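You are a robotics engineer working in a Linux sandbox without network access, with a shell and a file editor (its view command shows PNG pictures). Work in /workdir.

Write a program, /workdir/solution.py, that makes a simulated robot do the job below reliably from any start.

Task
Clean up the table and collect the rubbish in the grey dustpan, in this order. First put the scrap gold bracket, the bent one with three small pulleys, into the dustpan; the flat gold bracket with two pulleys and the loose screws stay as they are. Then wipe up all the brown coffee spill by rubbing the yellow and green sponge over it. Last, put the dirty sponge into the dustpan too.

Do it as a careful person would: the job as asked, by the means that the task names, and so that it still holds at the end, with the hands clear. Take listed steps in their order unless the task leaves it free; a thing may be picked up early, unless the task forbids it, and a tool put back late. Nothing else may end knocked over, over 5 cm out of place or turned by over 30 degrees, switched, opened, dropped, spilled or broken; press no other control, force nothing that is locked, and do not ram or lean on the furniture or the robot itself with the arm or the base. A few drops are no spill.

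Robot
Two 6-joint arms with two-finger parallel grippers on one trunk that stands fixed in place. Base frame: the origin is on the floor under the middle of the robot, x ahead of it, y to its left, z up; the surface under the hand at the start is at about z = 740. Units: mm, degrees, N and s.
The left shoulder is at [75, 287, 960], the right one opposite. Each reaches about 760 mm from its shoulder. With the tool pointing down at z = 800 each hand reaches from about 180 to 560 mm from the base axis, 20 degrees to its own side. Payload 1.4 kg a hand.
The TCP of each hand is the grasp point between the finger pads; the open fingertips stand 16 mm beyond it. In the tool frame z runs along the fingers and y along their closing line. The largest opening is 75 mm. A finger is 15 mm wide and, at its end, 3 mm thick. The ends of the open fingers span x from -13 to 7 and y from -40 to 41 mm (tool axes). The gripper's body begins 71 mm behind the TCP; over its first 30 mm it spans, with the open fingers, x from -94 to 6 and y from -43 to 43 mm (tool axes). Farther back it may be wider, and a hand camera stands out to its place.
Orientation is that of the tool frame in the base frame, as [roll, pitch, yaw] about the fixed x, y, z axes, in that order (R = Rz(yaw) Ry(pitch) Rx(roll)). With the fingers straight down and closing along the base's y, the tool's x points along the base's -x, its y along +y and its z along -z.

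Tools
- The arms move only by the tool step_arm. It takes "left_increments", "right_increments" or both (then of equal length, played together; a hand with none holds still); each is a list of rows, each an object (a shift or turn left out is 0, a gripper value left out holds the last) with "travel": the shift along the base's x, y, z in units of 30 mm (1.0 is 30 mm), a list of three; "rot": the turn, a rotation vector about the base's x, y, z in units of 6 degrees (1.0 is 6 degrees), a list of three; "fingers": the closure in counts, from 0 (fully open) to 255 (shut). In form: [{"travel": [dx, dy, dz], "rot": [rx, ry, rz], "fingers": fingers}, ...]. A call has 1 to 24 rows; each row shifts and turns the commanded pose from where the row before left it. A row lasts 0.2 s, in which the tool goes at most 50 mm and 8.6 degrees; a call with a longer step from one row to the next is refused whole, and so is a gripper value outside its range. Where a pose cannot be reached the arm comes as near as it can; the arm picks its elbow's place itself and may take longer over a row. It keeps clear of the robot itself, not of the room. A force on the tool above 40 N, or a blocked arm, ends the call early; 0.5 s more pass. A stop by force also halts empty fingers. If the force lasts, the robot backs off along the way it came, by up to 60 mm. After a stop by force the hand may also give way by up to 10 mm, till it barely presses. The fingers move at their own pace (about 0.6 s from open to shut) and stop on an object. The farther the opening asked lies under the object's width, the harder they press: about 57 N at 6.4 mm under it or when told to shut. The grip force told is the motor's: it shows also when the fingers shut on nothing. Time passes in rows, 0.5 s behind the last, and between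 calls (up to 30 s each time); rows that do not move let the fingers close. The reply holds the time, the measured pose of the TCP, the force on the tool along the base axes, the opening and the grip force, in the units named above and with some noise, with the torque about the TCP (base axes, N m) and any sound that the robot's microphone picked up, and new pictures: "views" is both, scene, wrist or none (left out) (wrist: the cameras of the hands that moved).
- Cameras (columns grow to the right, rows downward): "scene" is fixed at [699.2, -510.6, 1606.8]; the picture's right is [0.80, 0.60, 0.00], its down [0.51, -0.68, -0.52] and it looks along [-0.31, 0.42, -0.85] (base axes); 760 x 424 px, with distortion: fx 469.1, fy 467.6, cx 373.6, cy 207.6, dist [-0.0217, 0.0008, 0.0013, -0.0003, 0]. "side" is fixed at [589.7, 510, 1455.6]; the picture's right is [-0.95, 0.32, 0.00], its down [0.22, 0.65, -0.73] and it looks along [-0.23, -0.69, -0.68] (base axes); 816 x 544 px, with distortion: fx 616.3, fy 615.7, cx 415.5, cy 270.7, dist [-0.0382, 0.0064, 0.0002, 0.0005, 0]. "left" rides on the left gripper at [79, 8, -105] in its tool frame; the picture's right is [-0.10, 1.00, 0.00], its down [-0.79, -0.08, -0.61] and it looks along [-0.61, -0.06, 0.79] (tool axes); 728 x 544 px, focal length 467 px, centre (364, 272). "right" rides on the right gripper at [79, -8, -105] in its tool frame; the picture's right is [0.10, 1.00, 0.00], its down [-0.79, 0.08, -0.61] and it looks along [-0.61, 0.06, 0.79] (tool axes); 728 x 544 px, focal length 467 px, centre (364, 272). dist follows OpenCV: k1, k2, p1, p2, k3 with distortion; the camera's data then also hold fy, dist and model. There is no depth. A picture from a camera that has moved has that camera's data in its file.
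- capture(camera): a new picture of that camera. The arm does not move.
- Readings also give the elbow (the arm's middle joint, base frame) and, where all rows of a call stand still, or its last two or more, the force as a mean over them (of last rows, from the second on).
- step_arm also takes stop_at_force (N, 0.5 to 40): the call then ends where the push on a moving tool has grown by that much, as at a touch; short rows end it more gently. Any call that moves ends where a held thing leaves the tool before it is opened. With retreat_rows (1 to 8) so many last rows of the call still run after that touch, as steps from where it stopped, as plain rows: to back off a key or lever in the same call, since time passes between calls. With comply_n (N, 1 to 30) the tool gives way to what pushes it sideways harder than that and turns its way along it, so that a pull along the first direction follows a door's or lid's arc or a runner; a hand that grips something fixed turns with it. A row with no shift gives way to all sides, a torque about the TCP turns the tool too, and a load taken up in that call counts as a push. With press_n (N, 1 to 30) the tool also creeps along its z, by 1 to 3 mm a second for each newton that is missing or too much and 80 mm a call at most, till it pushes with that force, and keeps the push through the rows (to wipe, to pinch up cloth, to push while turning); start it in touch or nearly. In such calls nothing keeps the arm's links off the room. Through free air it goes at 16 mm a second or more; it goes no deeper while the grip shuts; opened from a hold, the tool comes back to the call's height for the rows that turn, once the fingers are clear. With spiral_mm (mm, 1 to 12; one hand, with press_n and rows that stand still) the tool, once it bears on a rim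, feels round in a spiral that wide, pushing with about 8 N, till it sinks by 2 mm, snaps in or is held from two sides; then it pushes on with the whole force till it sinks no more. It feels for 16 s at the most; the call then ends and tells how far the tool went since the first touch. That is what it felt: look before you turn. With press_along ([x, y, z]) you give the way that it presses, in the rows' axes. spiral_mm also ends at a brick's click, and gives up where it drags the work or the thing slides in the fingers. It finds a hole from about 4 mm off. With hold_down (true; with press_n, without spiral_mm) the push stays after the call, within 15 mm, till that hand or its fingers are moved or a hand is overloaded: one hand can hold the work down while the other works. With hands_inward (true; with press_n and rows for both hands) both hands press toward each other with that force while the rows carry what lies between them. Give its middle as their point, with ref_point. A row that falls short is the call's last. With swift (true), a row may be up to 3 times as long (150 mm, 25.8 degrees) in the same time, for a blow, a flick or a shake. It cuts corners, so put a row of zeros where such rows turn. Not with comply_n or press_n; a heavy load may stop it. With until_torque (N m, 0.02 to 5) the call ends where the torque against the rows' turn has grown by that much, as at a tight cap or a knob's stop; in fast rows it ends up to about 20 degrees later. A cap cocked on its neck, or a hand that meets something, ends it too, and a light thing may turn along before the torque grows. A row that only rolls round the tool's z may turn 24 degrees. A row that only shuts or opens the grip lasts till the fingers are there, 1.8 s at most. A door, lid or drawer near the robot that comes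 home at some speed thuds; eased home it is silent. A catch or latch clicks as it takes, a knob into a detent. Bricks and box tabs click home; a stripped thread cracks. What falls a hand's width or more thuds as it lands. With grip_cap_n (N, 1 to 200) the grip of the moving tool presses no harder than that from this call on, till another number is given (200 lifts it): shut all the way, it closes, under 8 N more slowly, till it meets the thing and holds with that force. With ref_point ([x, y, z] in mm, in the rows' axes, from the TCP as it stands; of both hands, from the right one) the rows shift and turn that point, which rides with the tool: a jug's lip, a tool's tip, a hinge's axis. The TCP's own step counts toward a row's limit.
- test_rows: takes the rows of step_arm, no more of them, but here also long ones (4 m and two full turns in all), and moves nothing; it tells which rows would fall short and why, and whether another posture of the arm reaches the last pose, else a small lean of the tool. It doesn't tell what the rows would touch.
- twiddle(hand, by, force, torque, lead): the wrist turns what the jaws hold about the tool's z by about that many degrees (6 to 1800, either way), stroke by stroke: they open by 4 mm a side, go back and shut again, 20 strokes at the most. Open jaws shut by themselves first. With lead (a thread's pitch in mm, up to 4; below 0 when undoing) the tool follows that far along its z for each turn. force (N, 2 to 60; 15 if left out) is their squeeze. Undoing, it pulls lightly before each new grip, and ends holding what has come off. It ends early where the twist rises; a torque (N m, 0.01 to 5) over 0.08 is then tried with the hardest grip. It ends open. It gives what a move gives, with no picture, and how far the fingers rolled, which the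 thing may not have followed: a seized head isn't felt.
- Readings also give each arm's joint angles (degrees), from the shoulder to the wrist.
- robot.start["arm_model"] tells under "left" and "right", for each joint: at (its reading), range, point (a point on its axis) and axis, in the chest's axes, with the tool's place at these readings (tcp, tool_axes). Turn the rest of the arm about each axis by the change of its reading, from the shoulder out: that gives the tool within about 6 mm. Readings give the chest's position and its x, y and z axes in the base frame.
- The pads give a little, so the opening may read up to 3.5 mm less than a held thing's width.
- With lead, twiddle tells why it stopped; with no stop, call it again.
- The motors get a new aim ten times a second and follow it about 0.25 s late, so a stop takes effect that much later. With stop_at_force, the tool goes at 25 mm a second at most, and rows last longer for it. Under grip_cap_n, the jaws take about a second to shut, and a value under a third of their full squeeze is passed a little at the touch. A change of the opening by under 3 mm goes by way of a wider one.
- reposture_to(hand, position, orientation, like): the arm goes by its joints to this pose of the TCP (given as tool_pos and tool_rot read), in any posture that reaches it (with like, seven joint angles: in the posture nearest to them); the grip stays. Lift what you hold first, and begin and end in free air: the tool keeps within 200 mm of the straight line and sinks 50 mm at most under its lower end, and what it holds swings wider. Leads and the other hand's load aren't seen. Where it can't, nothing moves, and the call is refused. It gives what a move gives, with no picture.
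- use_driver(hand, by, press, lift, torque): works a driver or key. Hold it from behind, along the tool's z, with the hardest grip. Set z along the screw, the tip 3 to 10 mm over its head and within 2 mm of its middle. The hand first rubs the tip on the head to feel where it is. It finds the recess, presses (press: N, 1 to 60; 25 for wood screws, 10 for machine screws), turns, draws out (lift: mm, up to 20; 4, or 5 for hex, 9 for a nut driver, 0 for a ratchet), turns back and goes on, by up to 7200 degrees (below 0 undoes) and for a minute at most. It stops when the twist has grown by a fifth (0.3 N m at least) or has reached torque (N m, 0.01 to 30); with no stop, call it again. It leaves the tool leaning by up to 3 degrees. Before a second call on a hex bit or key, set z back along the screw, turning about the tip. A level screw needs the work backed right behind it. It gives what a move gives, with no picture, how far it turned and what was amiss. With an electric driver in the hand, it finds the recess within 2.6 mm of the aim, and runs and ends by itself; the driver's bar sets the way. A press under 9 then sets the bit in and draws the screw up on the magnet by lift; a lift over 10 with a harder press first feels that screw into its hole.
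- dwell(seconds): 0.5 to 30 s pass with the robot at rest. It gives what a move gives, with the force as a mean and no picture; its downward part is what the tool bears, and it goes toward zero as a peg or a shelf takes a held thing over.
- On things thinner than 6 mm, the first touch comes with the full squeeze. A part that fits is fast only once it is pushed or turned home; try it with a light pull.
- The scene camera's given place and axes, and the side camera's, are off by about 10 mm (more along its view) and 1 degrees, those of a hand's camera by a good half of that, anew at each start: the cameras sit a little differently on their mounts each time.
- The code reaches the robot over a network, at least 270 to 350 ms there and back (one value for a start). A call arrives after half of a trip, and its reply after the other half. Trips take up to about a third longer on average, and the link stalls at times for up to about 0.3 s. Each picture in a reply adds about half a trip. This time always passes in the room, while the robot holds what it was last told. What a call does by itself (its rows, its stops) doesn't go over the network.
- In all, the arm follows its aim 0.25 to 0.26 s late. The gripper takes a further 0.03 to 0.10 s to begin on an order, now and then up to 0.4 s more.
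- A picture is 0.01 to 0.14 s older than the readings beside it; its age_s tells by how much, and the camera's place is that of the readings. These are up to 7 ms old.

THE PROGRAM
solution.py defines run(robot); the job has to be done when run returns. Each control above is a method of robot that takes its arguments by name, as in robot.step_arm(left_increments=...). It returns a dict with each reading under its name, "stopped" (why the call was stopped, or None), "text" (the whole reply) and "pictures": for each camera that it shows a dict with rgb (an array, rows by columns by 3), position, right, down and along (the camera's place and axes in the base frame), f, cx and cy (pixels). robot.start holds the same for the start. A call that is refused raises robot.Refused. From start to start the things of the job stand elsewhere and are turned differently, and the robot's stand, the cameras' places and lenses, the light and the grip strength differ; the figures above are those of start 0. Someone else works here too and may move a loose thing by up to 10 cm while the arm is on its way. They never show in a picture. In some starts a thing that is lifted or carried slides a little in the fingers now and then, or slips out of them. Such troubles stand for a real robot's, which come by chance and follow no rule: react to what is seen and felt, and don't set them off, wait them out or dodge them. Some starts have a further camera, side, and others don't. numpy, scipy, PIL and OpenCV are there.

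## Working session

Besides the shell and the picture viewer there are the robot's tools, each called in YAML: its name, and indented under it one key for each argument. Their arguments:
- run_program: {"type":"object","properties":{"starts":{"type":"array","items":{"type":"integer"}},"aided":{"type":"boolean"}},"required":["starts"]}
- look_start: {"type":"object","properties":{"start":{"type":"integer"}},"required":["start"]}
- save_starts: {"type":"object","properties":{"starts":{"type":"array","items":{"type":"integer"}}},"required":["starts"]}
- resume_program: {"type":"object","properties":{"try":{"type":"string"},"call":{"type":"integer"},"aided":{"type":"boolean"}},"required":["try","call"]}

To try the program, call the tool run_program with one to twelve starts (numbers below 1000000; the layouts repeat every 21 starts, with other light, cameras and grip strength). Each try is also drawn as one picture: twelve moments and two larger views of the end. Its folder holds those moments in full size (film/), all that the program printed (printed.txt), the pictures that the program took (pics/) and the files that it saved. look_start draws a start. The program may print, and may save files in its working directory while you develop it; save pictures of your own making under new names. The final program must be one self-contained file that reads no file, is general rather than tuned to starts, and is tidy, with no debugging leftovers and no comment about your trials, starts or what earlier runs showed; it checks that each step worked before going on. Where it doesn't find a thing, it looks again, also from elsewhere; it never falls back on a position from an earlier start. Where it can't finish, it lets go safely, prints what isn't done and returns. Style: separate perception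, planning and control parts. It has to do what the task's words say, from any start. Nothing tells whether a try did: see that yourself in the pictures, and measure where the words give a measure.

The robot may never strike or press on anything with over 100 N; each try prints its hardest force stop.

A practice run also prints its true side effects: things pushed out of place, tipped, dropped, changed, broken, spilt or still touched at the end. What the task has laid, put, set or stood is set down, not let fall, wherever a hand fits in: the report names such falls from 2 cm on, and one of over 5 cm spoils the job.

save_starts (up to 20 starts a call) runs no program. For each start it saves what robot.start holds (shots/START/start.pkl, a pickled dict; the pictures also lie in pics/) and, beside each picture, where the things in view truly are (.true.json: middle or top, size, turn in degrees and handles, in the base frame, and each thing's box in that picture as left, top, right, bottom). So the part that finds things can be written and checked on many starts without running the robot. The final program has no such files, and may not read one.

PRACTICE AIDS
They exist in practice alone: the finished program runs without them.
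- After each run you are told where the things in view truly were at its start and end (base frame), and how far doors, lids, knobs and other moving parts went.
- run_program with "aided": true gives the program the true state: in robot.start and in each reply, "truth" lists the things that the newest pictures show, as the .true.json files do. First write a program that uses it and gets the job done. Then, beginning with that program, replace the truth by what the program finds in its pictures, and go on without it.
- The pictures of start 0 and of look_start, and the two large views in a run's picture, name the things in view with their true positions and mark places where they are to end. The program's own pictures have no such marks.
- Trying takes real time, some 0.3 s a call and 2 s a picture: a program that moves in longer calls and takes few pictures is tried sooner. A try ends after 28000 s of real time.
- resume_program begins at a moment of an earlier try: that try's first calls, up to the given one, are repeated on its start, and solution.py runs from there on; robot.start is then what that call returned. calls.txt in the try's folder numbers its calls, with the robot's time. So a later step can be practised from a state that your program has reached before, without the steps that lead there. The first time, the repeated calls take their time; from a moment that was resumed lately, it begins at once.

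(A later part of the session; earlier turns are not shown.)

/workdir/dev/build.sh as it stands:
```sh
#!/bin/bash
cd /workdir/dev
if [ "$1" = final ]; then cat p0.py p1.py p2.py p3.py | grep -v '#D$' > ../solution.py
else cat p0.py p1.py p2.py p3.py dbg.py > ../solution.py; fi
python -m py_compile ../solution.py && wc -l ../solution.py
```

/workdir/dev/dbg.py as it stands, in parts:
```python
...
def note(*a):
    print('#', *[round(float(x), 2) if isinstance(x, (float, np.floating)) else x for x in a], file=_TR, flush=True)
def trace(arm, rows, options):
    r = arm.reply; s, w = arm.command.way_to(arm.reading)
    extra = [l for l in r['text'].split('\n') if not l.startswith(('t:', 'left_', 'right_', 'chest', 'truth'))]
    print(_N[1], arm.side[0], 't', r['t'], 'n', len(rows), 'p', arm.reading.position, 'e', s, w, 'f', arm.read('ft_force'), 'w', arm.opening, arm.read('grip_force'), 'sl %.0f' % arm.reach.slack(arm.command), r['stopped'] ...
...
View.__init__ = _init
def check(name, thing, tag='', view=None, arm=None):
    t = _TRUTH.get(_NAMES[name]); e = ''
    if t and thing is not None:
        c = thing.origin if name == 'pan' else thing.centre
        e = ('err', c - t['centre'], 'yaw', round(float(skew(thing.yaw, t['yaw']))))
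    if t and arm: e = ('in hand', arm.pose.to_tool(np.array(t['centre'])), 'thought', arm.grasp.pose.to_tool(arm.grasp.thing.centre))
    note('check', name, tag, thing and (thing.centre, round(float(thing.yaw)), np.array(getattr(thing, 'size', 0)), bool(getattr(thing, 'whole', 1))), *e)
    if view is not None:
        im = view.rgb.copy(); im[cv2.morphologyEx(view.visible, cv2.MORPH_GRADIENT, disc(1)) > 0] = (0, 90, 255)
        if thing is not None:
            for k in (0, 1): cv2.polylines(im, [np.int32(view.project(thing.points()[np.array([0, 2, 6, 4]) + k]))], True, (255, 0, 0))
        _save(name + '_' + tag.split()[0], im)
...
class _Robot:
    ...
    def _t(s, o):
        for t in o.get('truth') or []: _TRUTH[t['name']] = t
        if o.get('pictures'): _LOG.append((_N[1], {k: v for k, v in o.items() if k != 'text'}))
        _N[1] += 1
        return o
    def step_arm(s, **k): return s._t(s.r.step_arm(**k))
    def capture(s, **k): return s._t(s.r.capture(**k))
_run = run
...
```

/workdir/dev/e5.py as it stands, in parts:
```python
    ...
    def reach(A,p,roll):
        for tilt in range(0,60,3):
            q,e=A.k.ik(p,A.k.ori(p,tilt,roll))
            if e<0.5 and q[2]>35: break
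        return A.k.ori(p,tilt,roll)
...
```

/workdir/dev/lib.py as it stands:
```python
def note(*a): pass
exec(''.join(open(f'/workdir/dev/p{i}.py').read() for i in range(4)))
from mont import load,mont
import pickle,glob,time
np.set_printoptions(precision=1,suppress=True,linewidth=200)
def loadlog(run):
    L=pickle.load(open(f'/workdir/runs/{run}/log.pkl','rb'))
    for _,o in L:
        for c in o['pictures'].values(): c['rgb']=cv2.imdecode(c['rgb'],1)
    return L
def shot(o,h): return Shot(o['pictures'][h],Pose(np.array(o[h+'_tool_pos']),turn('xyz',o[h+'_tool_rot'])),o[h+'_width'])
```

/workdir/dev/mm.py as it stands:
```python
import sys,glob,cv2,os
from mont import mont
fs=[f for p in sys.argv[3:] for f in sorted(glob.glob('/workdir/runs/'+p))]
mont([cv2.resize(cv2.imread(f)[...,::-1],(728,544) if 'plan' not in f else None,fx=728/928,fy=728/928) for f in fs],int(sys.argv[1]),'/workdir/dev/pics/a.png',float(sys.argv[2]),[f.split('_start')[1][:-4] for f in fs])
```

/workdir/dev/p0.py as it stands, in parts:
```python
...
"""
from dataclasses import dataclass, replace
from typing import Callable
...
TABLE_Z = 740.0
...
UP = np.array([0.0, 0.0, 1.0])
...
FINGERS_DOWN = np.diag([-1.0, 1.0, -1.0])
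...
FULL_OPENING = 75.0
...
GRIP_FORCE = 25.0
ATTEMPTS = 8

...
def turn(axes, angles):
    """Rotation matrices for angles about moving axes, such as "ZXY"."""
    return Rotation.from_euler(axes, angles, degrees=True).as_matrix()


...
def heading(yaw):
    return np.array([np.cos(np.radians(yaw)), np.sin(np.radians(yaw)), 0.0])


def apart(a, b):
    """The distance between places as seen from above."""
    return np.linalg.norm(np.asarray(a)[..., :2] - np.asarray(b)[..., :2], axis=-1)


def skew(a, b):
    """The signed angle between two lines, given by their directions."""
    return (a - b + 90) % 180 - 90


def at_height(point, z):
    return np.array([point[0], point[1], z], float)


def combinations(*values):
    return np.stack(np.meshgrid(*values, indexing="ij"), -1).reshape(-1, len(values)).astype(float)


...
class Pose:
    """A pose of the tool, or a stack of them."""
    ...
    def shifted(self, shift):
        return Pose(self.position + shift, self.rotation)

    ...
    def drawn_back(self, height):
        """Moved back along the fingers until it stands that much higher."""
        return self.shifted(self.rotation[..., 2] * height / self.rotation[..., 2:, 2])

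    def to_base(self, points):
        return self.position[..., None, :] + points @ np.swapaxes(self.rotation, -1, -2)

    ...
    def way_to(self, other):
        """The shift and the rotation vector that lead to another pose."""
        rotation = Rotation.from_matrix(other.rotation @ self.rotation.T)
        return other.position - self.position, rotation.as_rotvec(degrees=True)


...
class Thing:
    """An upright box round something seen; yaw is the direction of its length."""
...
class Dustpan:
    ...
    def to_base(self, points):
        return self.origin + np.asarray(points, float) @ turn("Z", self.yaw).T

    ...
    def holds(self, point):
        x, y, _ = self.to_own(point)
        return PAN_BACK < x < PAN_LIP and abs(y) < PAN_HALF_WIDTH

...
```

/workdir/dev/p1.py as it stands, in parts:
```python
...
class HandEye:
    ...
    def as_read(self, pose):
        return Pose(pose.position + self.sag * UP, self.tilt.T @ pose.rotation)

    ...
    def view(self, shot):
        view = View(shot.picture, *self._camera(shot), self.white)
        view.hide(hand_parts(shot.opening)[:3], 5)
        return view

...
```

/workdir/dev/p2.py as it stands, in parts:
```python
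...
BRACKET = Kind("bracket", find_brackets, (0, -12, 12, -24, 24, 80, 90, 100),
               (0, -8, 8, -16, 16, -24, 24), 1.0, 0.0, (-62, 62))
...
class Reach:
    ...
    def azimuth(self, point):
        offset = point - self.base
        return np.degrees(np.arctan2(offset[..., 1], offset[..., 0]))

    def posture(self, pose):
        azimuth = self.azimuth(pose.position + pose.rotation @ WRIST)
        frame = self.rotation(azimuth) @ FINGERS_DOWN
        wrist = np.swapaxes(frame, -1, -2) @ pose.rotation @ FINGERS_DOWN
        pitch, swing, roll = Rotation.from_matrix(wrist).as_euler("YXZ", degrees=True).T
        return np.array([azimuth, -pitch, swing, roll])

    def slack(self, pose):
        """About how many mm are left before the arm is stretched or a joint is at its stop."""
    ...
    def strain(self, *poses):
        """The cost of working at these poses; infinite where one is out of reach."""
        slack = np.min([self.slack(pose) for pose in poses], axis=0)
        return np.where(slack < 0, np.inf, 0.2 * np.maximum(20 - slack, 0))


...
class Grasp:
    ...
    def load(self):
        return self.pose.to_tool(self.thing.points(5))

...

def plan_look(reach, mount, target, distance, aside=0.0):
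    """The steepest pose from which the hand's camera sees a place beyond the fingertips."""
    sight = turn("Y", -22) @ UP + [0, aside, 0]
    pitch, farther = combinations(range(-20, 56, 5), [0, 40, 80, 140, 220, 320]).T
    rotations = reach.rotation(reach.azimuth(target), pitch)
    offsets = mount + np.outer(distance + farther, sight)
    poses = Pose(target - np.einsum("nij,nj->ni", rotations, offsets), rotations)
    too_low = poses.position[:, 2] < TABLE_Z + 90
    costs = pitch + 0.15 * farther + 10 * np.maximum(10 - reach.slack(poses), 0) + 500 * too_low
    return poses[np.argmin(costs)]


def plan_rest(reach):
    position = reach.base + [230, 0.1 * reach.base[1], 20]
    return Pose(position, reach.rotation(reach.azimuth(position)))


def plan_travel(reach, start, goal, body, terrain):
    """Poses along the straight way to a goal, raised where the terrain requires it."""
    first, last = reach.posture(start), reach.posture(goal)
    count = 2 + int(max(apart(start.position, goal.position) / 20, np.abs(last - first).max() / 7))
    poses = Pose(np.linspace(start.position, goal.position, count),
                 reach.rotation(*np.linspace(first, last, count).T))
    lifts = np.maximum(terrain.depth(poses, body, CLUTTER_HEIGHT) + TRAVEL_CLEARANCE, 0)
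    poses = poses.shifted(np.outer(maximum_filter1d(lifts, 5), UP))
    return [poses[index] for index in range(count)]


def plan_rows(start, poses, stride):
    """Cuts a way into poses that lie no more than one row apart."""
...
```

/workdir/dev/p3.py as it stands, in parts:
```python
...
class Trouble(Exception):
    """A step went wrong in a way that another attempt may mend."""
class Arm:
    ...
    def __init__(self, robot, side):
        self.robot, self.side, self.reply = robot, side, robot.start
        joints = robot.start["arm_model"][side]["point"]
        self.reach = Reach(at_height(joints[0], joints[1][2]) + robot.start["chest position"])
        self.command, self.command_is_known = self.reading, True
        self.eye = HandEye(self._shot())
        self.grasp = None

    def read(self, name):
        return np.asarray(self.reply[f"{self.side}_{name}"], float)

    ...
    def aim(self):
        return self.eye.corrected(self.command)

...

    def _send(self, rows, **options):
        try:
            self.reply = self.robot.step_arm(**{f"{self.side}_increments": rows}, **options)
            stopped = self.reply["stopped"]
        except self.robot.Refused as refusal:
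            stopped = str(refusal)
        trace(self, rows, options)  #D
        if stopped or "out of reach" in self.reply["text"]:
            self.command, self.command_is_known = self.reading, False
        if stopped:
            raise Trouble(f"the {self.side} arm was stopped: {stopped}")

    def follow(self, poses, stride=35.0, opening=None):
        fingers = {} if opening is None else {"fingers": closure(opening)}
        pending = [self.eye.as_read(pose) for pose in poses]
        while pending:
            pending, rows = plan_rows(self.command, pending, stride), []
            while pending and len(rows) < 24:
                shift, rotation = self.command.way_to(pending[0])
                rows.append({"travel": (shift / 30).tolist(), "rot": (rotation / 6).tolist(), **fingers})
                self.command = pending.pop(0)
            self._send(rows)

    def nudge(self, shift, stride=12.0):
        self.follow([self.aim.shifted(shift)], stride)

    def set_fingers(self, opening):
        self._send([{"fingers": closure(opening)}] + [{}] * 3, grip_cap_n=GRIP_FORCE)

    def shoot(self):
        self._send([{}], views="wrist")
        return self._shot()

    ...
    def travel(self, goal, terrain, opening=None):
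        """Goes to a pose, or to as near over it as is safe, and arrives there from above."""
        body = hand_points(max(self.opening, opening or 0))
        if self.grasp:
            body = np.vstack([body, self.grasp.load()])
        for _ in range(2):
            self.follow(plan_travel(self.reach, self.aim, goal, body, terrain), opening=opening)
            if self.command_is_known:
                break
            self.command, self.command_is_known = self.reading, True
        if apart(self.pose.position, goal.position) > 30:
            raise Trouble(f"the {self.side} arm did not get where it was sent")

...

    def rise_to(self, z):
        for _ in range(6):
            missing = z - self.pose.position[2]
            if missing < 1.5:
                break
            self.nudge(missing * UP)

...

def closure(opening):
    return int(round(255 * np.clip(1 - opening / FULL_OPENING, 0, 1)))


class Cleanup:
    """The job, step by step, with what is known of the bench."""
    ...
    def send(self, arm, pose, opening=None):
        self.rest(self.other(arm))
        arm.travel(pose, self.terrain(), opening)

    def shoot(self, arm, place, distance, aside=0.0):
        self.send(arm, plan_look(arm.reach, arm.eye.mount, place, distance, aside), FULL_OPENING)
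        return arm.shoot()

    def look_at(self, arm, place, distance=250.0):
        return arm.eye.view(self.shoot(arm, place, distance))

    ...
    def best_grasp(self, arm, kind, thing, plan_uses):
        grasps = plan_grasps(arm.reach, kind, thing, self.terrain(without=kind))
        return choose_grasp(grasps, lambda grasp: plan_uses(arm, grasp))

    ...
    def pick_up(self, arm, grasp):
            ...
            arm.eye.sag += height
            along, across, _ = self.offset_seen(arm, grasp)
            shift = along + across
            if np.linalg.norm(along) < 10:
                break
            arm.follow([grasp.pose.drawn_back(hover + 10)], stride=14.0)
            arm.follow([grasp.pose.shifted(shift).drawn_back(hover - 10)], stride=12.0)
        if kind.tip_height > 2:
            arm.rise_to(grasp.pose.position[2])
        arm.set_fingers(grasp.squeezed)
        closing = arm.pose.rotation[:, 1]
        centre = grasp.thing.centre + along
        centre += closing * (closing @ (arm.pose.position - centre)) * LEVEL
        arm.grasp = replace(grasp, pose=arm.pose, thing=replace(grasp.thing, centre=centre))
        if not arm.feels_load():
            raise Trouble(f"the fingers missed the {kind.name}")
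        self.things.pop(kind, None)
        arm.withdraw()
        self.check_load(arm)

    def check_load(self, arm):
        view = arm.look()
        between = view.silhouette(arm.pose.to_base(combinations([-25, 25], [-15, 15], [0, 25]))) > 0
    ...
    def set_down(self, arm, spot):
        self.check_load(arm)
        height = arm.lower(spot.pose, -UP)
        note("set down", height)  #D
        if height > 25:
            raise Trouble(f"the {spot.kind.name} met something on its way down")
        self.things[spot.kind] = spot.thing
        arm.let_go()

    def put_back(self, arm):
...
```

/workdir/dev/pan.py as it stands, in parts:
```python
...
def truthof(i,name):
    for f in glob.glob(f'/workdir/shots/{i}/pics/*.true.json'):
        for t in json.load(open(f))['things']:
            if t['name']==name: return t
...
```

```bash
cd /workdir/dev; python - <<'EOF'
import re
def sub(f,a,b):
    s=open(f).read(); assert s.count(a)==1,(f,a,s.count(a)); open(f,'w').write(s.replace(a,b))
sub('dbg.py',"""'yaw', round(float(skew(thing.yaw, t['yaw']))))""","""'yaw', round(float(skew(thing.yaw, _yaw(t)))))""")
sub('dbg.py',"def check(","""def _yaw(t):
    if 'yaw' in t: return t['yaw']
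    if 'corners' not in t: return 0
    k = np.array(t['corners'], float); e = max([k[1] - k[0], k[2] - k[1]], key=lambda v: np.hypot(*v[:2])); return np.degrees(np.arctan2(e[1], e[0]))
def check(""")
sub('dbg.py',"'chest', 'truth'))]","'chest', 'truth')) and 'allow a turn' not in l]")
sub('dbg.py',"    def capture(s","    def reposture_to(s, **k): note('resync'); return s._t(s.r.reposture_to(**k))\n    def capture(s")
sub('p3.py',"self.command, self.command_is_known = self.reading, True\n        self.eye","self.command = self.reading\n        self.eye")
s=open('p3.py').read()
a=s.index("    def _send("); b=s.index("    def nudge(")
s=s[:a]+'''    def _settle(self):
        """Makes the pose that is read the commanded one, as is needed after a call that fell short."""
        self.command = self.reading
        with suppress(self.robot.Refused):
            self.reply = self.robot.reposture_to(
                hand=self.side, position=self.read("tool_pos").tolist(),
                orientation=self.read("tool_rot").tolist(), like=self.read("joint angles").tolist())

    def _send(self, rows, **options):
        """Plays rows and tells whether all of them were within reach."""
        try:
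            self.reply = self.robot.step_arm(**{f"{self.side}_increments": rows}, **options)
            stopped, fell_short = self.reply["stopped"], "out of reach" in self.reply["text"]
        except self.robot.Refused as refusal:
            stopped, fell_short = str(refusal), True
        trace(self, rows, options)  #D
        if stopped or fell_short:
            self._settle()
        if stopped:
            raise Trouble(f"the {self.side} arm was stopped: {stopped}")
        return not fell_short

    def follow(self, poses, stride=35.0, opening=None):
        fingers = {} if opening is None else {"fingers": closure(opening)}
        steps = plan_rows(self.command, [self.eye.as_read(pose) for pose in poses], stride)
        for first in range(0, len(steps), ROWS_PER_CALL):
            rows = []
            for step in steps[first:first + ROWS_PER_CALL]:
                shift, rotation = self.command.way_to(step)
                rows.append({"travel": list(shift / 30), "rot": list(rotation / 6), **fingers})
                self.command = step
            if not self._send(rows):
                return False
        return True

'''+s[b:]
s=s.replace('"travel": list(shift / 30), "rot": list(rotation / 6), **fingers','"travel": (shift / 30).tolist(), "rot": (rotation / 6).tolist(),\n                             **fingers')
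open('p3.py','w').write(s)
sub('p3.py',"""            self.follow(plan_travel(self.reach, self.aim, goal, body, terrain), opening=opening)
            if self.command_is_known:
                break
            self.command, self.command_is_known = self.reading, True
""","""            if self.follow(plan_travel(self.reach, self.aim, goal, body, terrain), opening=opening):
                break
""")
s=open('p3.py').read()
a=s.index("    def rise_to("); b=s.index("def closure(")
s=s[:a]+'''    def rise(self, height):
        """Lifts the hand by a little, however much the joints stick."""
        z = self.pose.position[2] + height
        self.nudge((z - self.aim.position[2]) * UP)
        for _ in range(6):
            missing = z - self.pose.position[2]
            if missing < 1.5:
                break
            self.nudge(max(missing, 4.0) * UP)

    def withdraw(self):
        """Backs the open hand out along its fingers, or lifts what it holds."""
        if self.pose.position[2] < TABLE_Z + 70:
            lifted = self.aim.shifted(max(self.pose.position[2] - self.aim.position[2], 0) * UP)
            lifted = lifted.shifted((28 if self.grasp else 8) * UP)
            way = [lifted, lifted.drawn_back(25 if self.grasp else 55)]
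            self.follow([self.reach.drawn_in(pose) for pose in way], stride=14.0)

    def let_go(self):
        opening, self.grasp = self.grasp.opening, None
        self.set_fingers(opening)
        self.withdraw()


'''+s[b:]
open('p3.py','w').write(s)
sub('p3.py',"arm.rise_to(grasp.pose.position[2])","arm.rise(kind.tip_height)")
sub('p3.py',"""        self.things[spot.kind] = spot.thing
        arm.let_go()""","""        self.things[spot.kind] = spot.thing
        arm.rise(3.0)
        arm.let_go()""")
sub('p3.py',"""            else:
                arm.withdraw()
""","""            else:
                arm.withdraw()
            if not arm.grasp:
                arm.eye.sag = 0.0
""")
sub('p0.py',"from dataclasses","from contextlib import suppress\nfrom dataclasses")
sub('p0.py',"ATTEMPTS = 8","ROWS_PER_CALL = 24\nATTEMPTS = 8")
sub('p2.py',"""        return np.where(slack < 0, np.inf, 0.2 * np.maximum(20 - slack, 0))
""","""        return np.where(slack < 2, np.inf, np.maximum(30 - slack, 0) ** 2 / 40)

    def drawn_in(self, pose):
        \"\"\"The pose, moved toward the shoulder if it is out of reach.\"\"\"
        inward = -heading(self.posture(pose)[0])
        options = (pose.shifted(distance * inward) for distance in range(0, 100, 4))
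        return next((option for option in options if self.slack(option) > 0), pose)
""")
s=open('p2.py').read()
a=s.index("def plan_look("); b=s.index("def plan_rest(")
s=s[:a]+'''def plan_look(reach, mount, target, distance, aside=0.0, rolls=(0,)):
    """The steepest pose from which the hand's camera sees a place beyond the fingertips."""
    sight = turn("Y", -22) @ UP + [0, aside, 0]
    pitch, roll, farther = combinations(range(-20, 56, 5), rolls, [0, 40, 80, 140, 220, 320]).T
    rotations = reach.rotation(reach.azimuth(target), pitch, -15 * np.sin(np.radians(roll)), roll)
    offsets = mount + np.outer(distance + farther, sight)
    poses = Pose(target - np.einsum("nij,nj->ni", rotations, offsets), rotations)
    slopes = np.degrees(np.arccos(-(rotations @ sight)[:, 2] / np.linalg.norm(sight)))
    too_low = poses.position[:, 2] < TABLE_Z + 90
    costs = slopes + 0.15 * (farther + np.abs(roll)) + 10 * np.maximum(10 - reach.slack(poses), 0)
    return poses[np.argmin(costs + 500 * too_low)]


'''+s[b:]
s=s.replace("return [poses[index] for index in range(count)]","return [reach.drawn_in(poses[index]) for index in range(count)]")
open('p2.py','w').write(s)
sub('p3.py',"""    def shoot(self, arm, place, distance, aside=0.0):
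        self.send(arm, plan_look(arm.reach, arm.eye.mount, place, distance, aside), FULL_OPENING)""","""    def shoot(self, arm, place, distance, aside=0.0, rolls=(0,)):
        pose = plan_look(arm.reach, arm.eye.mount, place, distance, aside, rolls)
        self.send(arm, pose, FULL_OPENING)""")
sub('p3.py',"return arm.eye.view(self.shoot(arm, place, distance))","return arm.eye.view(self.shoot(arm, place, distance, rolls=(0, -45, 45, -80, 80)))")
EOF
cat > t5.py <<'EOF'
from lib import *
from pan import truthof
class R: pass
for i in range(21):
    r=R(); r.start=load(i); J=Cleanup(r); t0=time.time()
    tp=truthof(i,'dustpan'); tb=truthof(i,'three pulley bracket')
    J.pan=Dustpan(at_height(tp['centre'],740),tp['yaw']); L,Rr=J.arms
    b=Thing(np.array(tb['centre'],float),tb['yaw'],(56,29,27))
    g=J.best_grasp(Rr,BRACKET,b,J.spots_in_pan)
    lk=plan_look(Rr.reach,Rr.eye.mount,b.centre,250,rolls=(0,-45,45,-80,80)); cam=lk.to_base(Rr.eye.mount[None])[0]
    print(i,b.centre,round(b.yaw),'cost',round(g.cost,1),np.int32(Rr.reach.posture(g.pose)),'zxy',np.int32(Rotation.from_matrix(g.pose.rotation @ FINGERS_DOWN).as_euler('ZXY', degrees=True)),'sl',int(Rr.reach.slack(g.pose)),'op',int(g.opening),'| look',np.int32(Rr.reach.posture(lk)),int(np.degrees(np.arctan2(apart(cam,b.centre),cam[2]-753))),int(np.linalg.norm(cam-b.centre)),round(time.time()-t0,1))
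EOF
python t5.py
```

```text
0 [ 679. -134.  753.] -74 cost 23.7 [16 41 -6 -7] zxy [  6   0 -41] sl 20 op 75 | look [ 26  21 -19  69] 29 250 0.2
1 [ 673. -182.  753.] 127 cost 18.9 [ 14  36 -22 -39] zxy [-28   7 -42] sl 26 op 56 | look [ 22  21 -19  68] 29 250 0.4
2 [571. -28. 753.] -148 cost 11.1 [27 29  2  3] zxy [ 32   0 -29] sl 37 op 51 | look [ 39  11 -17  68] 19 250 1.0
3 [ 626. -179.  753.] -153 cost 11.8 [10 28  8 14] zxy [ 27   0 -29] sl 34 op 51 | look [ 23  11 -17  68] 19 249 0.4
4 [ 671. -167.  753.] 95 cost 21.1 [11 41  2  2] zxy [ 14   0 -42] sl 37 op 75 | look [ 23  21 -19  68] 29 249 0.3
5 [ 639. -215.  753.] 104 cost 13.5 [  3  23   4 -80] zxy [-76  23   0] sl 36 op 51 | look [ -3  16  18 -68] 24 249 0.3
6 [ 610. -187.  753.] 60 cost 12.7 [ 7 19 23 48] zxy [ 59   0 -30] sl 23 op 51 | look [ 23  11 -17  67] 19 250 1.0
7 [ 573. -140.  753.] 130 cost 11.7 [ 11  14   7 -62] zxy [-50  16   0] sl 34 op 51 | look [ 29   6 -16  67] 15 250 0.9
8 [ 677. -112.  753.] -44 cost 23.9 [ 21  39 -28 -64] zxy [-44  23 -42] sl 25 op 51 | look [  5  26  20 -69] 34 249 0.3
9 [ 590. -138.  753.] -112 cost 11.1 [12 18 24 51] zxy [ 68   0 -30] sl 27 op 51 | look [ 29  11 -17  67] 19 249 1.1
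10 [ 643. -216.  753.] 153 cost 11.5 [ 12  29 -21 -33] zxy [-27   0 -36] sl 30 op 51 | look [ 19  16 -18  68] 24 250 0.8
11 [538. -91. 753.] -156 cost 9.7 [23 17  0  0] zxy [ 24   0 -18] sl 43 op 51 | look [ 11   6  16 -67] 15 250 1.8
12 [613. -81. 753.] -81 cost 14.8 [ 16  24   2 -97] zxy [-81  23   5] sl 37 op 51 | look [ 10  16  18 -68] 24 250 0.3
13 [ 604. -140.  753.] 94 cost 13.9 [17 18  7 76] zxy [ 94 -15 -11] sl 30 op 51 | look [ 28  11 -17  67] 19 249 0.6
14 [ 614. -187.  753.] -80 cost 12.8 [14 16  4 86] zxy [100 -15  -6] sl 30 op 51 | look [ 23  11 -17  67] 19 249 0.4
15 [ 568. -143.  753.] -123 cost 10.1 [14 18 15 39] zxy [ 57   0 -24] sl 44 op 51 | look [  5   6  16 -68] 15 249 0.8
16 [ 615. -150.  753.] 36 cost 10.5 [13 28 11 20] zxy [ 36   0 -30] sl 35 op 51 | look [ 26  11 -17  68] 19 249 0.5
17 [ 621. -182.  753.] 11 cost 12.5 [11 29  0  0] zxy [ 11   0 -30] sl 42 op 51 | look [ 23  11 -17  67] 19 249 0.9
18 [ 693. -156.  753.] -35 cost 23.4 [ 13  40 -12 -51] zxy [-35  24 -35] sl 22 op 51 | look [  1  26  20 -69] 34 250 0.5
19 [ 602. -179.  753.] 77 cost 13.2 [10 17 18 65] zxy [ 77  -7 -24] sl 29 op 51 | look [  0  11  17 -68] 19 249 1.0
20 [ 660. -177.  753.] 29 cost 18.6 [13 38 -3 21] zxy [ 29 -15 -36] sl 40 op 51 | look [  0  21  19 -68] 29 250 0.4
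```

```bash
cd /workdir/dev; ./build.sh
```

```text
1443 ../solution.py
```

run_program:
  starts: [0,7,18]
  aided: true

```text
start 0: the program ran to its end; ended at 930 s after 533 calls; force stops 0; side effects: none; picture: runs/011_start0/film.png
truly, at the start (base frame, mm): three pulley bracket middle [679.0, -134.0, 753.0], turned -74.0 degrees; dustpan middle [445.0, -232.0, 772.0], turned -90.0 degrees; sponge middle [451.0, 140.0, 756.0]; sorting tray middle [628.0, -335.0, 750.0], turned -90.0 degrees; dial cord pulley middle [670.0, -133.0, 756.0], turned to -0.0 degrees (shut 0.0, open 360.0); snapped dial cord middle [647.0, -46.0, 751.0]; dial cord pulley middle [679.0, -128.0, 747.0], turned to -0.0 degrees (shut 0.0, open 360.0); dial cord pulley middle [620.0, 122.0, 749.0], turned to -0.0 degrees (shut 0.0, open 360.0); dial cord pulley middle [674.0, -113.0, 744.0], turned to 0.0 degrees (shut 0.0, open 360.0); 13 mm flat washer middle [623.0, 29.0, 740.0], turned -39.0 degrees; two pulley bracket middle [629.0, 110.0, 746.0], turned -90.0 degrees
truly, at the end (base frame, mm): three pulley bracket middle [506.0, -286.0, 757.0], turned -89.0 degrees; dustpan middle [445.0, -232.0, 772.0], turned -90.0 degrees; sponge middle [419.0, 126.0, 756.0]; dial cord pulley middle [498.0, -283.0, 760.0], turned to -44.1 degrees (shut 0.0, open 360.0); dial cord pulley middle [507.0, -265.0, 748.0], turned to 9.7 degrees (shut 0.0, open 360.0); cross screwdriver middle [605.0, 360.0, 755.0], turned -82.0 degrees; parts scale tare button middle [414.0, 645.0, 759.0], slid to -0.0 (shut 0.0, open 2.0); sorting tray middle [628.0, -335.0, 750.0], turned -90.0 degrees
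truly, parts that move: dial cord pulley turns from 0 (shut) to 360 (open) degrees: -0 at the start, -0 to -0 on the way, -0 at the end; dial cord pulley turns from 0 (shut) to 360 (open) degrees: -0 at the start, -0 to -0 on the way, -0 at the end; dial cord pulley turns from 0 (shut) to 360 (open) degrees: -0 at the start, -0 to -0 on the way, -0 at the end; dial cord pulley turns from 0 (shut) to 360 (open) degrees: 0 at the start, 0 to 0 on the way, 0 at the end; dial cord pulley turns from 0 (shut) to 360 (open) degrees: -0 at the start, -44.1 to -0 on the way, -44.1 at the end; dial cord pulley turns from 0 (shut) to 360 (open) degrees: -0 at the start, -0 to -0 on the way, -0 at the end; parts scale tare button slides from 0 (shut) to 2 (open) mm: -0 at the start, -0 to -0 on the way, -0 at the end; dial cord pulley turns from 0 (shut) to 360 (open) degrees: -9.6 at the start, -9.6 to -9.6 on the way, -9.6 at the end
solution.py:484: RuntimeWarning: Mean of empty slice.
  note("pan", pan.origin, pan.yaw, in_sight.mean(), body, lip)  #D
  ret = ret.dtype.type(ret / rcount)
TROUBLE the right arm was stopped: stopped in row 4 (right hand): the held thing left the tool; the commanded pose is now the measured one
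TROUBLE the right arm was stopped: stopped in row 2 (right hand): the held thing left the tool; the commanded pose is now the measured one
TROUBLE the sponge is no longer where it was seen
TROUBLE the left arm was stopped: stopped in row 3 (left hand): the held thing left the tool; the commanded pose is now the measured one
TROUBLE no way was found to hold the sponge
TROUBLE some coffee is left on the table
TROUBLE some coffee is left on the table
TROUBLE some coffee is left on the table
Not done: wipe up the coffee; put the sponge into the dustpan (some coffee is left on the table).

start 7: the program ran to its end; ended at 936 s after 540 calls; force stops 0; side effects: dust sponge was laid on the spill, not wiped over it; picture: runs/011_start7/film.png
truly, at the start (base frame, mm): three pulley bracket middle [573.0, -140.0, 753.0], turned 130.0 degrees; dustpan middle [395.0, -232.0, 772.0], turned -90.0 degrees; sponge middle [343.0, 256.0, 756.0]; dial cord pulley middle [570.0, 122.0, 749.0], turned to -0.0 degrees (shut 0.0, open 360.0); two pulley bracket middle [580.0, 110.0, 746.0], turned -90.0 degrees; dial pointer carriage middle [588.0, 79.0, 747.0], turned -86.0 degrees; dial cord pulley middle [600.0, 101.0, 749.0], turned to -0.0 degrees (shut 0.0, open 360.0); pulled tuning knob middle [580.0, -600.0, 749.0], turned -90.0 degrees; 12.8 mm crowned washer middle [611.0, 48.0, 740.0], turned -73.0 degrees; sorting tray middle [578.0, -335.0, 750.0], turned -90.0 degrees; snapped dial cord middle [597.0, -46.0, 751.0]; pulled tone knob middle [565.0, -655.0, 749.0], turned -10.0 degrees; 12.8 mm crowned washer middle [614.0, -4.0, 740.0], turned -56.0 degrees; dial cord spring middle [614.0, -27.0, 742.0], turned -19.0 degrees
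truly, at the end (base frame, mm): three pulley bracket middle [442.0, -290.0, 756.0], turned 149.0 degrees; dustpan middle [395.0, -232.0, 772.0], turned -90.0 degrees; sponge middle [367.0, 120.0, 756.0]; dial cord pulley middle [442.0, -294.0, 764.0], turned to 1130.0 degrees (shut 0.0, open 360.0); dial cord pulley middle [450.0, -288.0, 755.0], turned to 2.9 degrees (shut 0.0, open 360.0); dial cord pulley middle [465.0, -294.0, 756.0], turned to -1.3 degrees (shut 0.0, open 360.0); cross screwdriver middle [555.0, 360.0, 755.0], turned -82.0 degrees; sorting tray middle [578.0, -335.0, 750.0], turned -90.0 degrees; parts scale tare button middle [364.0, 645.0, 759.0], slid to -0.0 (shut 0.0, open 2.0); dial cord pulley middle [570.0, 122.0, 749.0], turned to -0.0 degrees (shut 0.0, open 360.0); pliers middle [622.0, 403.0, 748.0], turned 105.0 degrees; two pulley bracket middle [580.0, 110.0, 746.0], turned -90.0 degrees; receiver band knob middle [688.0, 346.0, 790.0], turned to 0.0 degrees (shut 0.0, open 120.0); dial cord pulley middle [600.0, 101.0, 749.0], turned to -0.0 degrees (shut 0.0, open 360.0)
truly, parts that move: dial cord pulley turns from 0 (shut) to 360 (open) degrees: -0 at the start, -0 to -0 on the way, -0 at the end; dial cord pulley turns from 0 (shut) to 360 (open) degrees: -0 at the start, -0 to -0 on the way, -0 at the end; dial cord pulley turns from 0 (shut) to 360 (open) degrees: -0 at the start, -0 to -0 on the way, -0 at the end; dial cord pulley turns from 0 (shut) to 360 (open) degrees: 0 at the start, 0 to 0 on the way, 0 at the end; dial cord pulley turns from 0 (shut) to 360 (open) degrees: -0 at the start, -0 to -0 on the way, -0 at the end; parts scale tare button slides from 0 (shut) to 2 (open) mm: -0 at the start, -0 to -0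 on the way, -0 at the end; dial cord pulley turns from 0 (shut) to 360 (open) degrees: -0 at the start, -0 to -0 on the way, -0 at the end; receiver band knob turns from 0 (shut) to 120 (open) degrees: 0 at the start, 0 to 0 on the way, 0 at the end
TROUBLE the right arm was stopped: stopped in row 1 (right hand): the held thing left the tool; the commanded pose is now the measured one
TROUBLE the bracket is no longer where it was seen
TROUBLE the sponge is no longer where it was seen
TROUBLE the left arm was stopped: stopped in row 4 (left hand): the held thing left the tool; the commanded pose is now the measured one
TROUBLE the sponge is no longer where it was seen
TROUBLE the sponge is no longer where it was seen
TROUBLE the sponge is no longer where it was seen
TROUBLE the sponge is no longer where it was seen
TROUBLE the sponge is no longer where it was seen
TROUBLE the sponge is no longer where it was seen
Not done: wipe up the coffee; put the sponge into the dustpan (the sponge is no longer where it was seen).

start 18: the program ran to its end; ended at 580 s after 202 calls; force stops 1, the hardest at 40 N; side effects: dust sponge was laid on the spill, not wiped over it; picture: runs/011_start18/film.png
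truly, at the start (base frame, mm): three pulley bracket middle [693.0, -156.0, 753.0], turned -35.0 degrees; dustpan middle [445.0, -232.0, 772.0], turned -90.0 degrees; sponge middle [374.0, 170.0, 756.0]; sorting tray middle [628.0, -335.0, 750.0], turned -90.0 degrees; 7 mm pan head screw middle [592.0, 27.0, 742.0], turned -39.0 degrees; 7 mm pan head screw middle [599.0, 53.0, 742.0], turned 179.0 degrees; 8 mm pan head screw middle [606.0, 53.0, 746.0], turned 52.0 degrees; 12.2 mm crowned washer middle [607.0, 52.0, 743.0], turned -19.0 degrees; dial cord pulley middle [620.0, 122.0, 749.0], turned to -0.0 degrees (shut 0.0, open 360.0); dial cord pulley middle [686.0, -161.0, 756.0], turned to -0.0 degrees (shut 0.0, open 360.0); dial cord pulley middle [676.0, -142.0, 744.0], turned to 0.0 degrees (shut 0.0, open 360.0); snapped dial cord middle [647.0, -46.0, 751.0]; two pulley bracket middle [629.0, 110.0, 746.0], turned -90.0 degrees; dial cord pulley middle [689.0, -152.0, 747.0], turned to -0.0 degrees (shut 0.0, open 360.0); dial pointer carriage middle [638.0, 79.0, 747.0], turned -86.0 degrees
truly, at the end (base frame, mm): three pulley bracket middle [372.0, -276.0, 756.0], turned 60.0 degrees; dustpan middle [445.0, -232.0, 772.0], turned -90.0 degrees; sponge middle [368.0, 158.0, 756.0]; dial cord pulley middle [369.0, -299.0, 760.0], turned to -0.5 degrees (shut 0.0, open 360.0); dial cord pulley middle [369.0, -275.0, 764.0], turned to 47.7 degrees (shut 0.0, open 360.0); dial cord pulley middle [374.0, -285.0, 756.0], turned to -0.3 degrees (shut 0.0, open 360.0); cross screwdriver middle [605.0, 360.0, 755.0], turned -82.0 degrees; parts scale tare button middle [414.0, 645.0, 759.0], slid to -0.0 (shut 0.0, open 2.0); sorting tray middle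 [628.0, -335.0, 750.0], turned -90.0 degrees
truly, parts that move: dial cord pulley turns from 0 (shut) to 360 (open) degrees: -0 at the start, -0 to -0 on the way, -0 at the end; dial cord pulley turns from 0 (shut) to 360 (open) degrees: -0 at the start, -0 to -0 on the way, -0 at the end; dial cord pulley turns from 0 (shut) to 360 (open) degrees: 0 at the start, 0 to 0 on the way, 0 at the end; dial cord pulley turns from 0 (shut) to 360 (open) degrees: -0 at the start, -0 to -0 on the way, -0 at the end; dial cord pulley turns from 0 (shut) to 360 (open) degrees: -0 at the start, -0 to -0 on the way, -0 at the end; dial cord pulley turns from 0 (shut) to 360 (open) degrees: -0 at the start, -0 to -0 on the way, -0 at the end; parts scale tare button slides from 0 (shut) to 2 (open) mm: -0 at the start, -0 to -0 on the way, -0 at the end; dial cord pulley turns from 0 (shut) to 360 (open) degrees: 26.6 at the start, 26.6 to 26.6 on the way, 26.6 at the end
TROUBLE the right arm was stopped: stopped in row 2 (right hand): the force on the tool passed its limit at 40 N (the readings are from after the stop); the commanded pose is now the measured one
TROUBLE the sponge is no longer where it was seen
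TROUBLE the sponge is no longer where it was seen
TROUBLE the sponge is no longer where it was seen
TROUBLE the sponge is no longer where it was seen
TROUBLE the sponge is no longer where it was seen
TROUBLE the sponge is no longer where it was seen
TROUBLE the sponge is no longer where it was seen
Not done: wipe up the coffee; put the sponge into the dustpan (the sponge is no longer where it was seen).
```

```bash
cd /workdir/runs; grep '^#' 011_start18/trace.txt | cut -c1-210 | sed 's/array(//g; s/)//g' | sed -n 12,62p; ls 011_start18 | head -60 | tr '\n' ' '
```

```text
# check pan  ([ 447.5, -273.7,  740. ], 269, 0, True err [  3.    1.3 -32. ] yaw -1
# check bracket rough ([ 695.9, -154.7,  753.5], -37, [51.9, 26.9, 27. ], True err [2.9 1.3 0.5] yaw -2
# check bracket examine ([ 704.1, -153.1,  753.5], -36, [67.1, 32.2, 27. ], True err [11.1  2.9  0.5] yaw -1
# pan [ 443.1 -226.2  740. ] 270.1 0.63 0.98 1.48
# pan [ 449.8 -234.9  740. ] 270.27 0.81 0.96 1.18
# plan right bracket cost 25.49 at [ 699.4 -149.9  768.4] posture [ 15.   44.1 -19.  -52.2] zxy [-35.6  24.  -42. ] thing yaw -35.61 open 54.2 slack 22.79
# check bracket servo ([ 699.8, -158.9,  753.5], -36, [84.7, 32.6, 27. ], True err [ 6.8 -2.9  0.5] yaw -1
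# offset [-0.1  0.1  0. ] [-4.2 -5.9 -0. ] -0.64
# touch 2.42 0.0
# check bracket servo ([ 697. , -156.8,  753.5], -32, [94.3, 33.4, 27. ], True err [ 1.  -4.8  0.5] yaw 1
# offset [-2.9  2.1  0. ] [0.1 0.1 0. ] 3.8
# check bracket held 0.30 w 3.7 None in hand [18.8 -2.4  1.8] thought [17.6 -2.9  5.9]
# plan right bracket cost 6.64 at [ 394.1 -277.6  769.6] posture [-14.   -4.7  50.1  60.6] zxy [ 55.4  26.5 -44.4] thing yaw 54.39 open 54.2 slack 49.8
# pan [ 445.9 -226.8  740. ] 268.98 0.76 0.79 1.41
# pan [ 450.4 -233.3  740. ] 270.82 0.9 0.93 1.28
# check bracket held 0.33 w 3.9 None in hand [18.7  0.   3.7] thought [17.6 -2.9  5.9]
# set down 2.9
# check bracket examine ([ 374.1, -274.3,  753.5], 57, [55.5, 25. , 27. ], True err [ 2.1  1.7 -2.5] yaw -3
# pan [ 444.  -226.9  740. ] 269.32 0.81 0.88 1.46
# pan [ 450.1 -233.1  740. ] 270.67 0.92 0.92 1.26
# check sponge rough ([375.8, 169.2, 756. ], 171, [94., 64., 32.], True err [ 1.8 -0.8  0. ] yaw 1
# check sponge examine ([368.3, 162.2, 756. ], 171, [94., 64., 32.], True err [-5.7 -7.8  0. ] yaw 0
# pan [ 446.2 -227.6  740. ] 269.3 1.0 0.84 1.45
# pan [ 449.8 -232.1  740. ] 269.98 0.95 0.91 1.31
# check sponge examine ([373.8, 179.4, 756. ], 172, [94., 64., 32.], True err [-0.2  9.4  0. ] yaw 2
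# plan right sponge cost 9.84 at [368.2 180.2 768.7] posture [ 64.3  20.6 -37.9 -67.5] zxy [ -8.   6. -42.] thing yaw 171.99 open 75.0 slack 27.72
# resync
# check sponge servo ([368.4, 173.2, 756. ], 172, [94., 64., 32.], True err [-5.6  3.2  0. ] yaw 1
# offset [-4.5  0.6  0. ] [-1.  -6.8 -0. ] -0.27
# resync
# resync
# resync
# resync
# resync
# resync
# resync
# resync
# resync
# resync
# TROUBLE the right arm was stopped: stopped in row 2 (right hand: the force on the tool passed its limit at 40 N (the readings are from after the stop; the commanded pose is now the measured one
# check sponge rough ([368.5, 158.8, 756. ], -9, [94., 64., 32.], True err [0.5 0.8 0. ] yaw 0
# check sponge examine ([361.8, 150.5, 756. ], -8, [94., 64., 32.], True err [-6.2 -7.5  0. ] yaw 1
# pan [ 446.2 -227.6  740. ] 269.3 1.0 0.85 1.46
# pan [ 449.5 -231.9  740. ] 270.23 0.98 0.91 1.31
# plan right sponge cost 12.03 at [356.3 151.3 765.1] posture [ 62.9  13.  -33.9 -67.5] zxy [ -8.5  -0.  -36. ] thing yaw -8.49 open 75.0 slack 28.22
# resync
# resync
# check sponge servo None
# TROUBLE the sponge is no longer where it was seen
# check sponge rough ([368.5, 159. , 756. ], -9, [94., 64., 32.], True err [0.5 1.  0. ] yaw 0
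# check sponge examine ([361.8, 150.2, 756. ], -8, [94., 64., 32.], True err [-6.2 -7.8  0. ] yaw 1
calls.txt d001_bracket_examine.jpg d002_plan.jpg d003_bracket_servo.jpg d004_bracket_servo.jpg d005_bracket_held.jpg d006_plan.jpg d007_bracket_held.jpg d008_bracket_examine.jpg d009_sponge_examine.jpg d010_sponge_examine.jpg d011_plan.jpg d012_sponge_servo.jpg d013_sponge_examine.jpg d014_plan.jpg d015_sponge_servo.jpg d016_sponge_examine.jpg d017_plan.jpg d018_sponge_servo.jpg d019_sponge_examine.jpg d020_sponge_examine.jpg d021_plan.jpg d022_sponge_servo.jpg d023_sponge_examine.jpg d024_plan.jpg d025_sponge_servo.jpg d026_sponge_examine.jpg d027_sponge_examine.jpg d028_plan.jpg d029_sponge_servo.jpg d030_sponge_examine.jpg d031_sponge_examine.jpg d032_plan.jpg d033_sponge_servo.jpg d034_sponge_examine.jpg d035_sponge_examine.jpg d036_plan.jpg d037_sponge_servo.jpg film film.png log.pkl pics printed.txt solution.py trace.txt 
```

```bash
cd /workdir/runs; cat > ../dev/tr.sh <<'EOF'
#!/bin/bash
# tr.sh RUN from to : call lines
sed 's/ hand out of reach, approached as far as the arm can/ OOR/; s/array(//g; s/  */ /g; s/\[ /[/g; s/ \]/]/g' /workdir/runs/$1/trace.txt | awk -v a=$2 -v b=$3 '$1!="#"{n=$1} n>=a && n<=b' | grep -v '^# pan\|^# resync' | cut -c1-${4:-170}
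EOF
cat > ../dev/nt.sh <<'EOF'
#!/bin/bash
# nt.sh RUN [pattern] : notes with call numbers
sed 's/array(//g; s/)//g; s/  */ /g; s/\[ /[/g; s/ \]/]/g; s/\.\([], ]\)/\1/g; s/,//g' /workdir/runs/$1/trace.txt | awk '$1!="#"{n=$1} $1=="#"{$1=n; print}' | grep -v ' pan \[\| resync\| tips\| mount\| stroke ' | grep -E "${2:-.}" | sed 's/check //; s/\[94 64 32\] //' | cut -c1-${3:-150}
EOF
chmod +x ../dev/*.sh; grep -n "40 N" 011_start18/trace.txt | cut -c1-30; ../dev/tr.sh 011_start18 84 112 230
```

```text
127:101 r t 189.5 n 2 p [349.7
129:# TROUBLE the right arm wa
130:103 r t 192.9 n 7 p [306.4
132:105 r t 199.3 n 24 p [ 291
133:106 r t 200.7 n 2 p [ 289.
134:107 l t 204.1 n 13 p [373.
135:108 l t 205.1 n 1 p [373. 
139:111 l t 230.0 n 13 p [293.
140:112 r t 235.7 n 24 p [325.
141:113 r t 236.8 n 1 p [325.2
143:114 r t 246.8 n 22 p [312.
145:115 r t 248.4 n 12 p [312.
147:116 r t 251.7 n 10 p [317.
148:117 r t 252.8 n 1 p [317. 
151:118 r t 255.0 n 6 p [279.5
153:120 r t 261.5 n 24 p [ 288
154:121 r t 262.8 n 2 p [ 289.
155:122 l t 266.3 n 13 p [373.
156:123 l t 267.4 n 1 p [373.1
160:126 l t 293.6 n 13 p [293.
161:127 r t 299.3 n 24 p [324.
162:128 r t 300.3 n 1 p [324.8
164:129 r t 310.1 n 22 p [312.
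166:130 r t 311.8 n 12 p [312.
168:132 r t 315.5 n 9 p [314.6
169:133 r t 316.6 n 1 p [314.6
173:135 r t 323.2 n 24 p [ 289
174:136 r t 324.5 n 2 p [ 287.
175:137 l t 328.1 n 13 p [373.
176:138 l t 329.1 n 1 p [373.2
180:141 l t 349.7 n 13 p [292.
181:142 r t 355.5 n 24 p [353.
182:143 r t 356.6 n 1 p [354. 
185:144 r t 360.1 n 9 p [305.6
186:145 r t 361.6 n 3 p [320.2
187:146 r t 362.7 n 1 p [320.3
191:148 r t 369.3 n 24 p [ 288
192:149 r t 370.6 n 2 p [ 286.
193:150 l t 374.1 n 13 p [373.
194:151 l t 375.1 n 1 p [373.5
198:154 l t 401.6 n 13 p [293.
199:155 r t 407.3 n 24 p [323.
200:156 r t 408.3 n 1 p [322.9
202:157 r t 419.6 n 22 p [300.
203:158 r t 421.0 n 3 p [316.1
204:159 r t 422.1 n 1 p [316. 
208:161 r t 428.8 n 24 p [ 288
209:162 r t 430.1 n 2 p [ 285.
210:163 l t 433.7 n 13 p [373.
211:164 l t 434.9 n 1 p [373.8
215:167 l t 456.8 n 13 p [293.
216:168 r t 462.5 n 24 p [352.
217:169 r t 463.6 n 1 p [352. 
220:170 r t 467.2 n 9 p [304. 
221:171 r t 468.6 n 3 p [319.6
222:172 r t 469.7 n 1 p [319.7
226:174 r t 476.3 n 24 p [ 286
227:175 r t 477.6 n 2 p [ 283.
228:176 l t 481.1 n 13 p [374.
229:177 l t 482.2 n 1 p [374.2
233:180 l t 507.5 n 13 p [293.
234:181 r t 513.2 n 24 p [350.
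235:182 r t 514.3 n 1 p [350.7
238:183 r t 518.0 n 9 p [302.3
239:184 r t 519.4 n 3 p [317.4
240:185 r t 520.5 n 1 p [317.5
244:187 r t 527.3 n 24 p [ 285
245:188 r t 528.5 n 2 p [ 282.
246:189 l t 532.0 n 13 p [372.
247:190 l t 533.0 n 1 p [372.7
251:193 l t 559.2 n 13 p [294.
252:194 r t 564.9 n 24 p [349.
253:195 r t 566.1 n 1 p [349.3
256:196 r t 569.9 n 9 p [300.9
257:197 r t 571.4 n 3 p [316.6
258:198 r t 572.4 n 1 p [316.5
261:199 r t 578.5 n 24 p [ 283
262:200 r t 579.8 n 2 p [ 280.
85 r t 168.3 n 3 p [311.5 189.7 836.] e [-4.2 11.2 14.] [1.3 0.5 0.5] f [2. 5.2 2.4] w 74.8 0.1 sl 64 right OOR: row 3 (row 3: the arm would meet the robot's body; short by 6.0 mm and 0.0 degrees)
87 r t 170.8 n 3 p [311.2 191.9 835.1] e [-5.9 13.2 14.1] [1.7 0.4 0.4] f [1.3 6. 3.] w 74.8 0.1 sl 69 right OOR: row 3 (row 3: the arm would meet the robot's body; short by 7.0 mm and 0.0 degrees)
89 r t 173.4 n 3 p [310.7 193.7 833.9] e [-6.2 14. 13.8] [1.7 0.6 0.4] f [1.2 5.5 3.1] w 74.8 0.1 sl 74 right OOR: row 3 (row 3: the arm would meet the robot's body; short by 7.0 mm and 0.0 degrees)
91 r t 176.1 n 3 p [310.5 195.8 833.] e [-7.3 15.8 14.1] [2. 0.5 0.5] f [0.5 4.9 2.3] w 74.8 0.1 sl 79 right OOR: row 3 (row 3: the arm would meet the robot's body; short by 7.0 mm and 0.0 degrees)
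93 r t 178.6 n 3 p [310.2 198.2 831.6] e [-8.2 17.7 13.6] [2.1 0.8 0.5] f [1.3 6.6 2.3] w 74.8 0.2 sl 86 right OOR: row 3 (row 3: the arm would meet the robot's body; short by 8.0 mm and 0.0 degrees)
95 r t 181.1 n 4 p [310.1 200.9 830.8] e [-8.6 19.5 14.2] [2.3 0.7 0.5] f [1.3 5.9 2.] w 74.8 0.1 sl 92 right OOR: row 3 (row 3: the arm would meet the robot's body; short by 5.0 mm and 0.0 degrees)
97 r t 183.9 n 4 p [316. 183.5 814.] e [-3.8 1.5 -1.8] [0.2 0.9 0.4] f [0.7 2.2 0.1] w 74.8 0.0 sl 93 
98 r t 185.3 n 3 p [335.3 179.2 808.9] e [-0. 3.5 8.1] [0.7 -0.5 -0.1] f [-0.6 -0.9 2.3] w 74.8 0.0 sl 97 
99 r t 186.8 n 3 p [340.8 178.4 799.] e [0.2 6.1 13.2] [1.2 -0.8 0.] f [-3.2 -3.9 3.2] w 74.8 0.0 sl 98 
100 r t 188.1 n 2 p [346.6 177.2 791.8] e [1. 7.9 18.] [1.5 -1.1 0.1] f [-0.7 0.6 3.7] w 74.8 0.0 sl 100 
101 r t 189.5 n 2 p [349.7 172.9 778.2] e [0.8 5.7 13.9] [0.8 -0.8 -0.2] f [-0.5 0.5 -0.3] w 74.8 0.0 sl 100 stopped in row 2 (right hand): the force on the tool passed its limit at 40 N (the readings are from after the stop); the
# TROUBLE the right arm was stopped: stopped in row 2 (right hand): the force on the tool passed its limit at 40 N (the readings are from after the stop); the commanded pose is now the measured one
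103 r t 192.9 n 7 p [306.4 154. 836.3] e [2.8 -0.3 -5.] [-0.3 -0.1 -0.1] f [2.3 5.3 -2.2] w 74.8 0.1 sl 92 stops so far: 1, the hardest at 40 N
# check sponge rough ([368.5, 158.8, 756.]), -9, [94., 64., 32.]), True) err [0.5 0.8 0.] yaw 0
105 r t 199.3 n 24 p [291.5 -292.3 970.6] e [0.3 -1. 1.6] [-0.2 -0.3 -0.2] f [-1.8 0.9 -1.1] w 74.8 0.1 sl 29 stops so far: 1, the hardest at 40 N
106 r t 200.7 n 2 p [289.1 -331.4 981.] e [-1. -1.4 0.9] [-0.5 -0.2 -0.2] f [-3.3 0.9 -1.7] w 74.8 0.0 sl 19 stops so far: 1, the hardest at 40 N
107 l t 204.1 n 13 p [373.2 124.5 872.5] e [-0.1 2.4 0.] [-0.5 -0.4 0.5] f [-4.1 3.8 -1.8] w 75.1 0.1 sl 17 stops so far: 1, the hardest at 40 N
108 l t 205.1 n 1 p [373. 124.1 872.4] e [-0.3 2. -0.1] [-0.6 -0.3 0.4] f [-3.6 3.8 -0.1] w 75.1 0.1 sl 17 stops so far: 1, the hardest at 40 N
# check sponge examine ([361.8, 150.5, 756.]), -8, [94., 64., 32.]), True) err [-6.2 -7.5 0.] yaw 1
111 l t 230.0 n 13 p [293.5 332.3 977.4] e [3.4 2.3 -2.7] [0.2 -0.2 -0.9] f [0.3 -1. 0.6] w 75.1 0.0 sl 26 stops so far: 1, the hardest at 40 N
112 r t 235.7 n 24 p [325.2 124.4 892.3] e [-0.3 -2.9 4.8] [0.4 0.4 -0.4] f [-2. -5.1 0.4] w 74.8 0.1 sl 45 stops so far: 1, the hardest at 40 N
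```

```bash
cd /workdir/dev; python mm.py 3 0.6 '011_start18/d00[1345]*' '011_start18/d009*' '011_start18/d01[0258]*'
```

```text
(no output)
```

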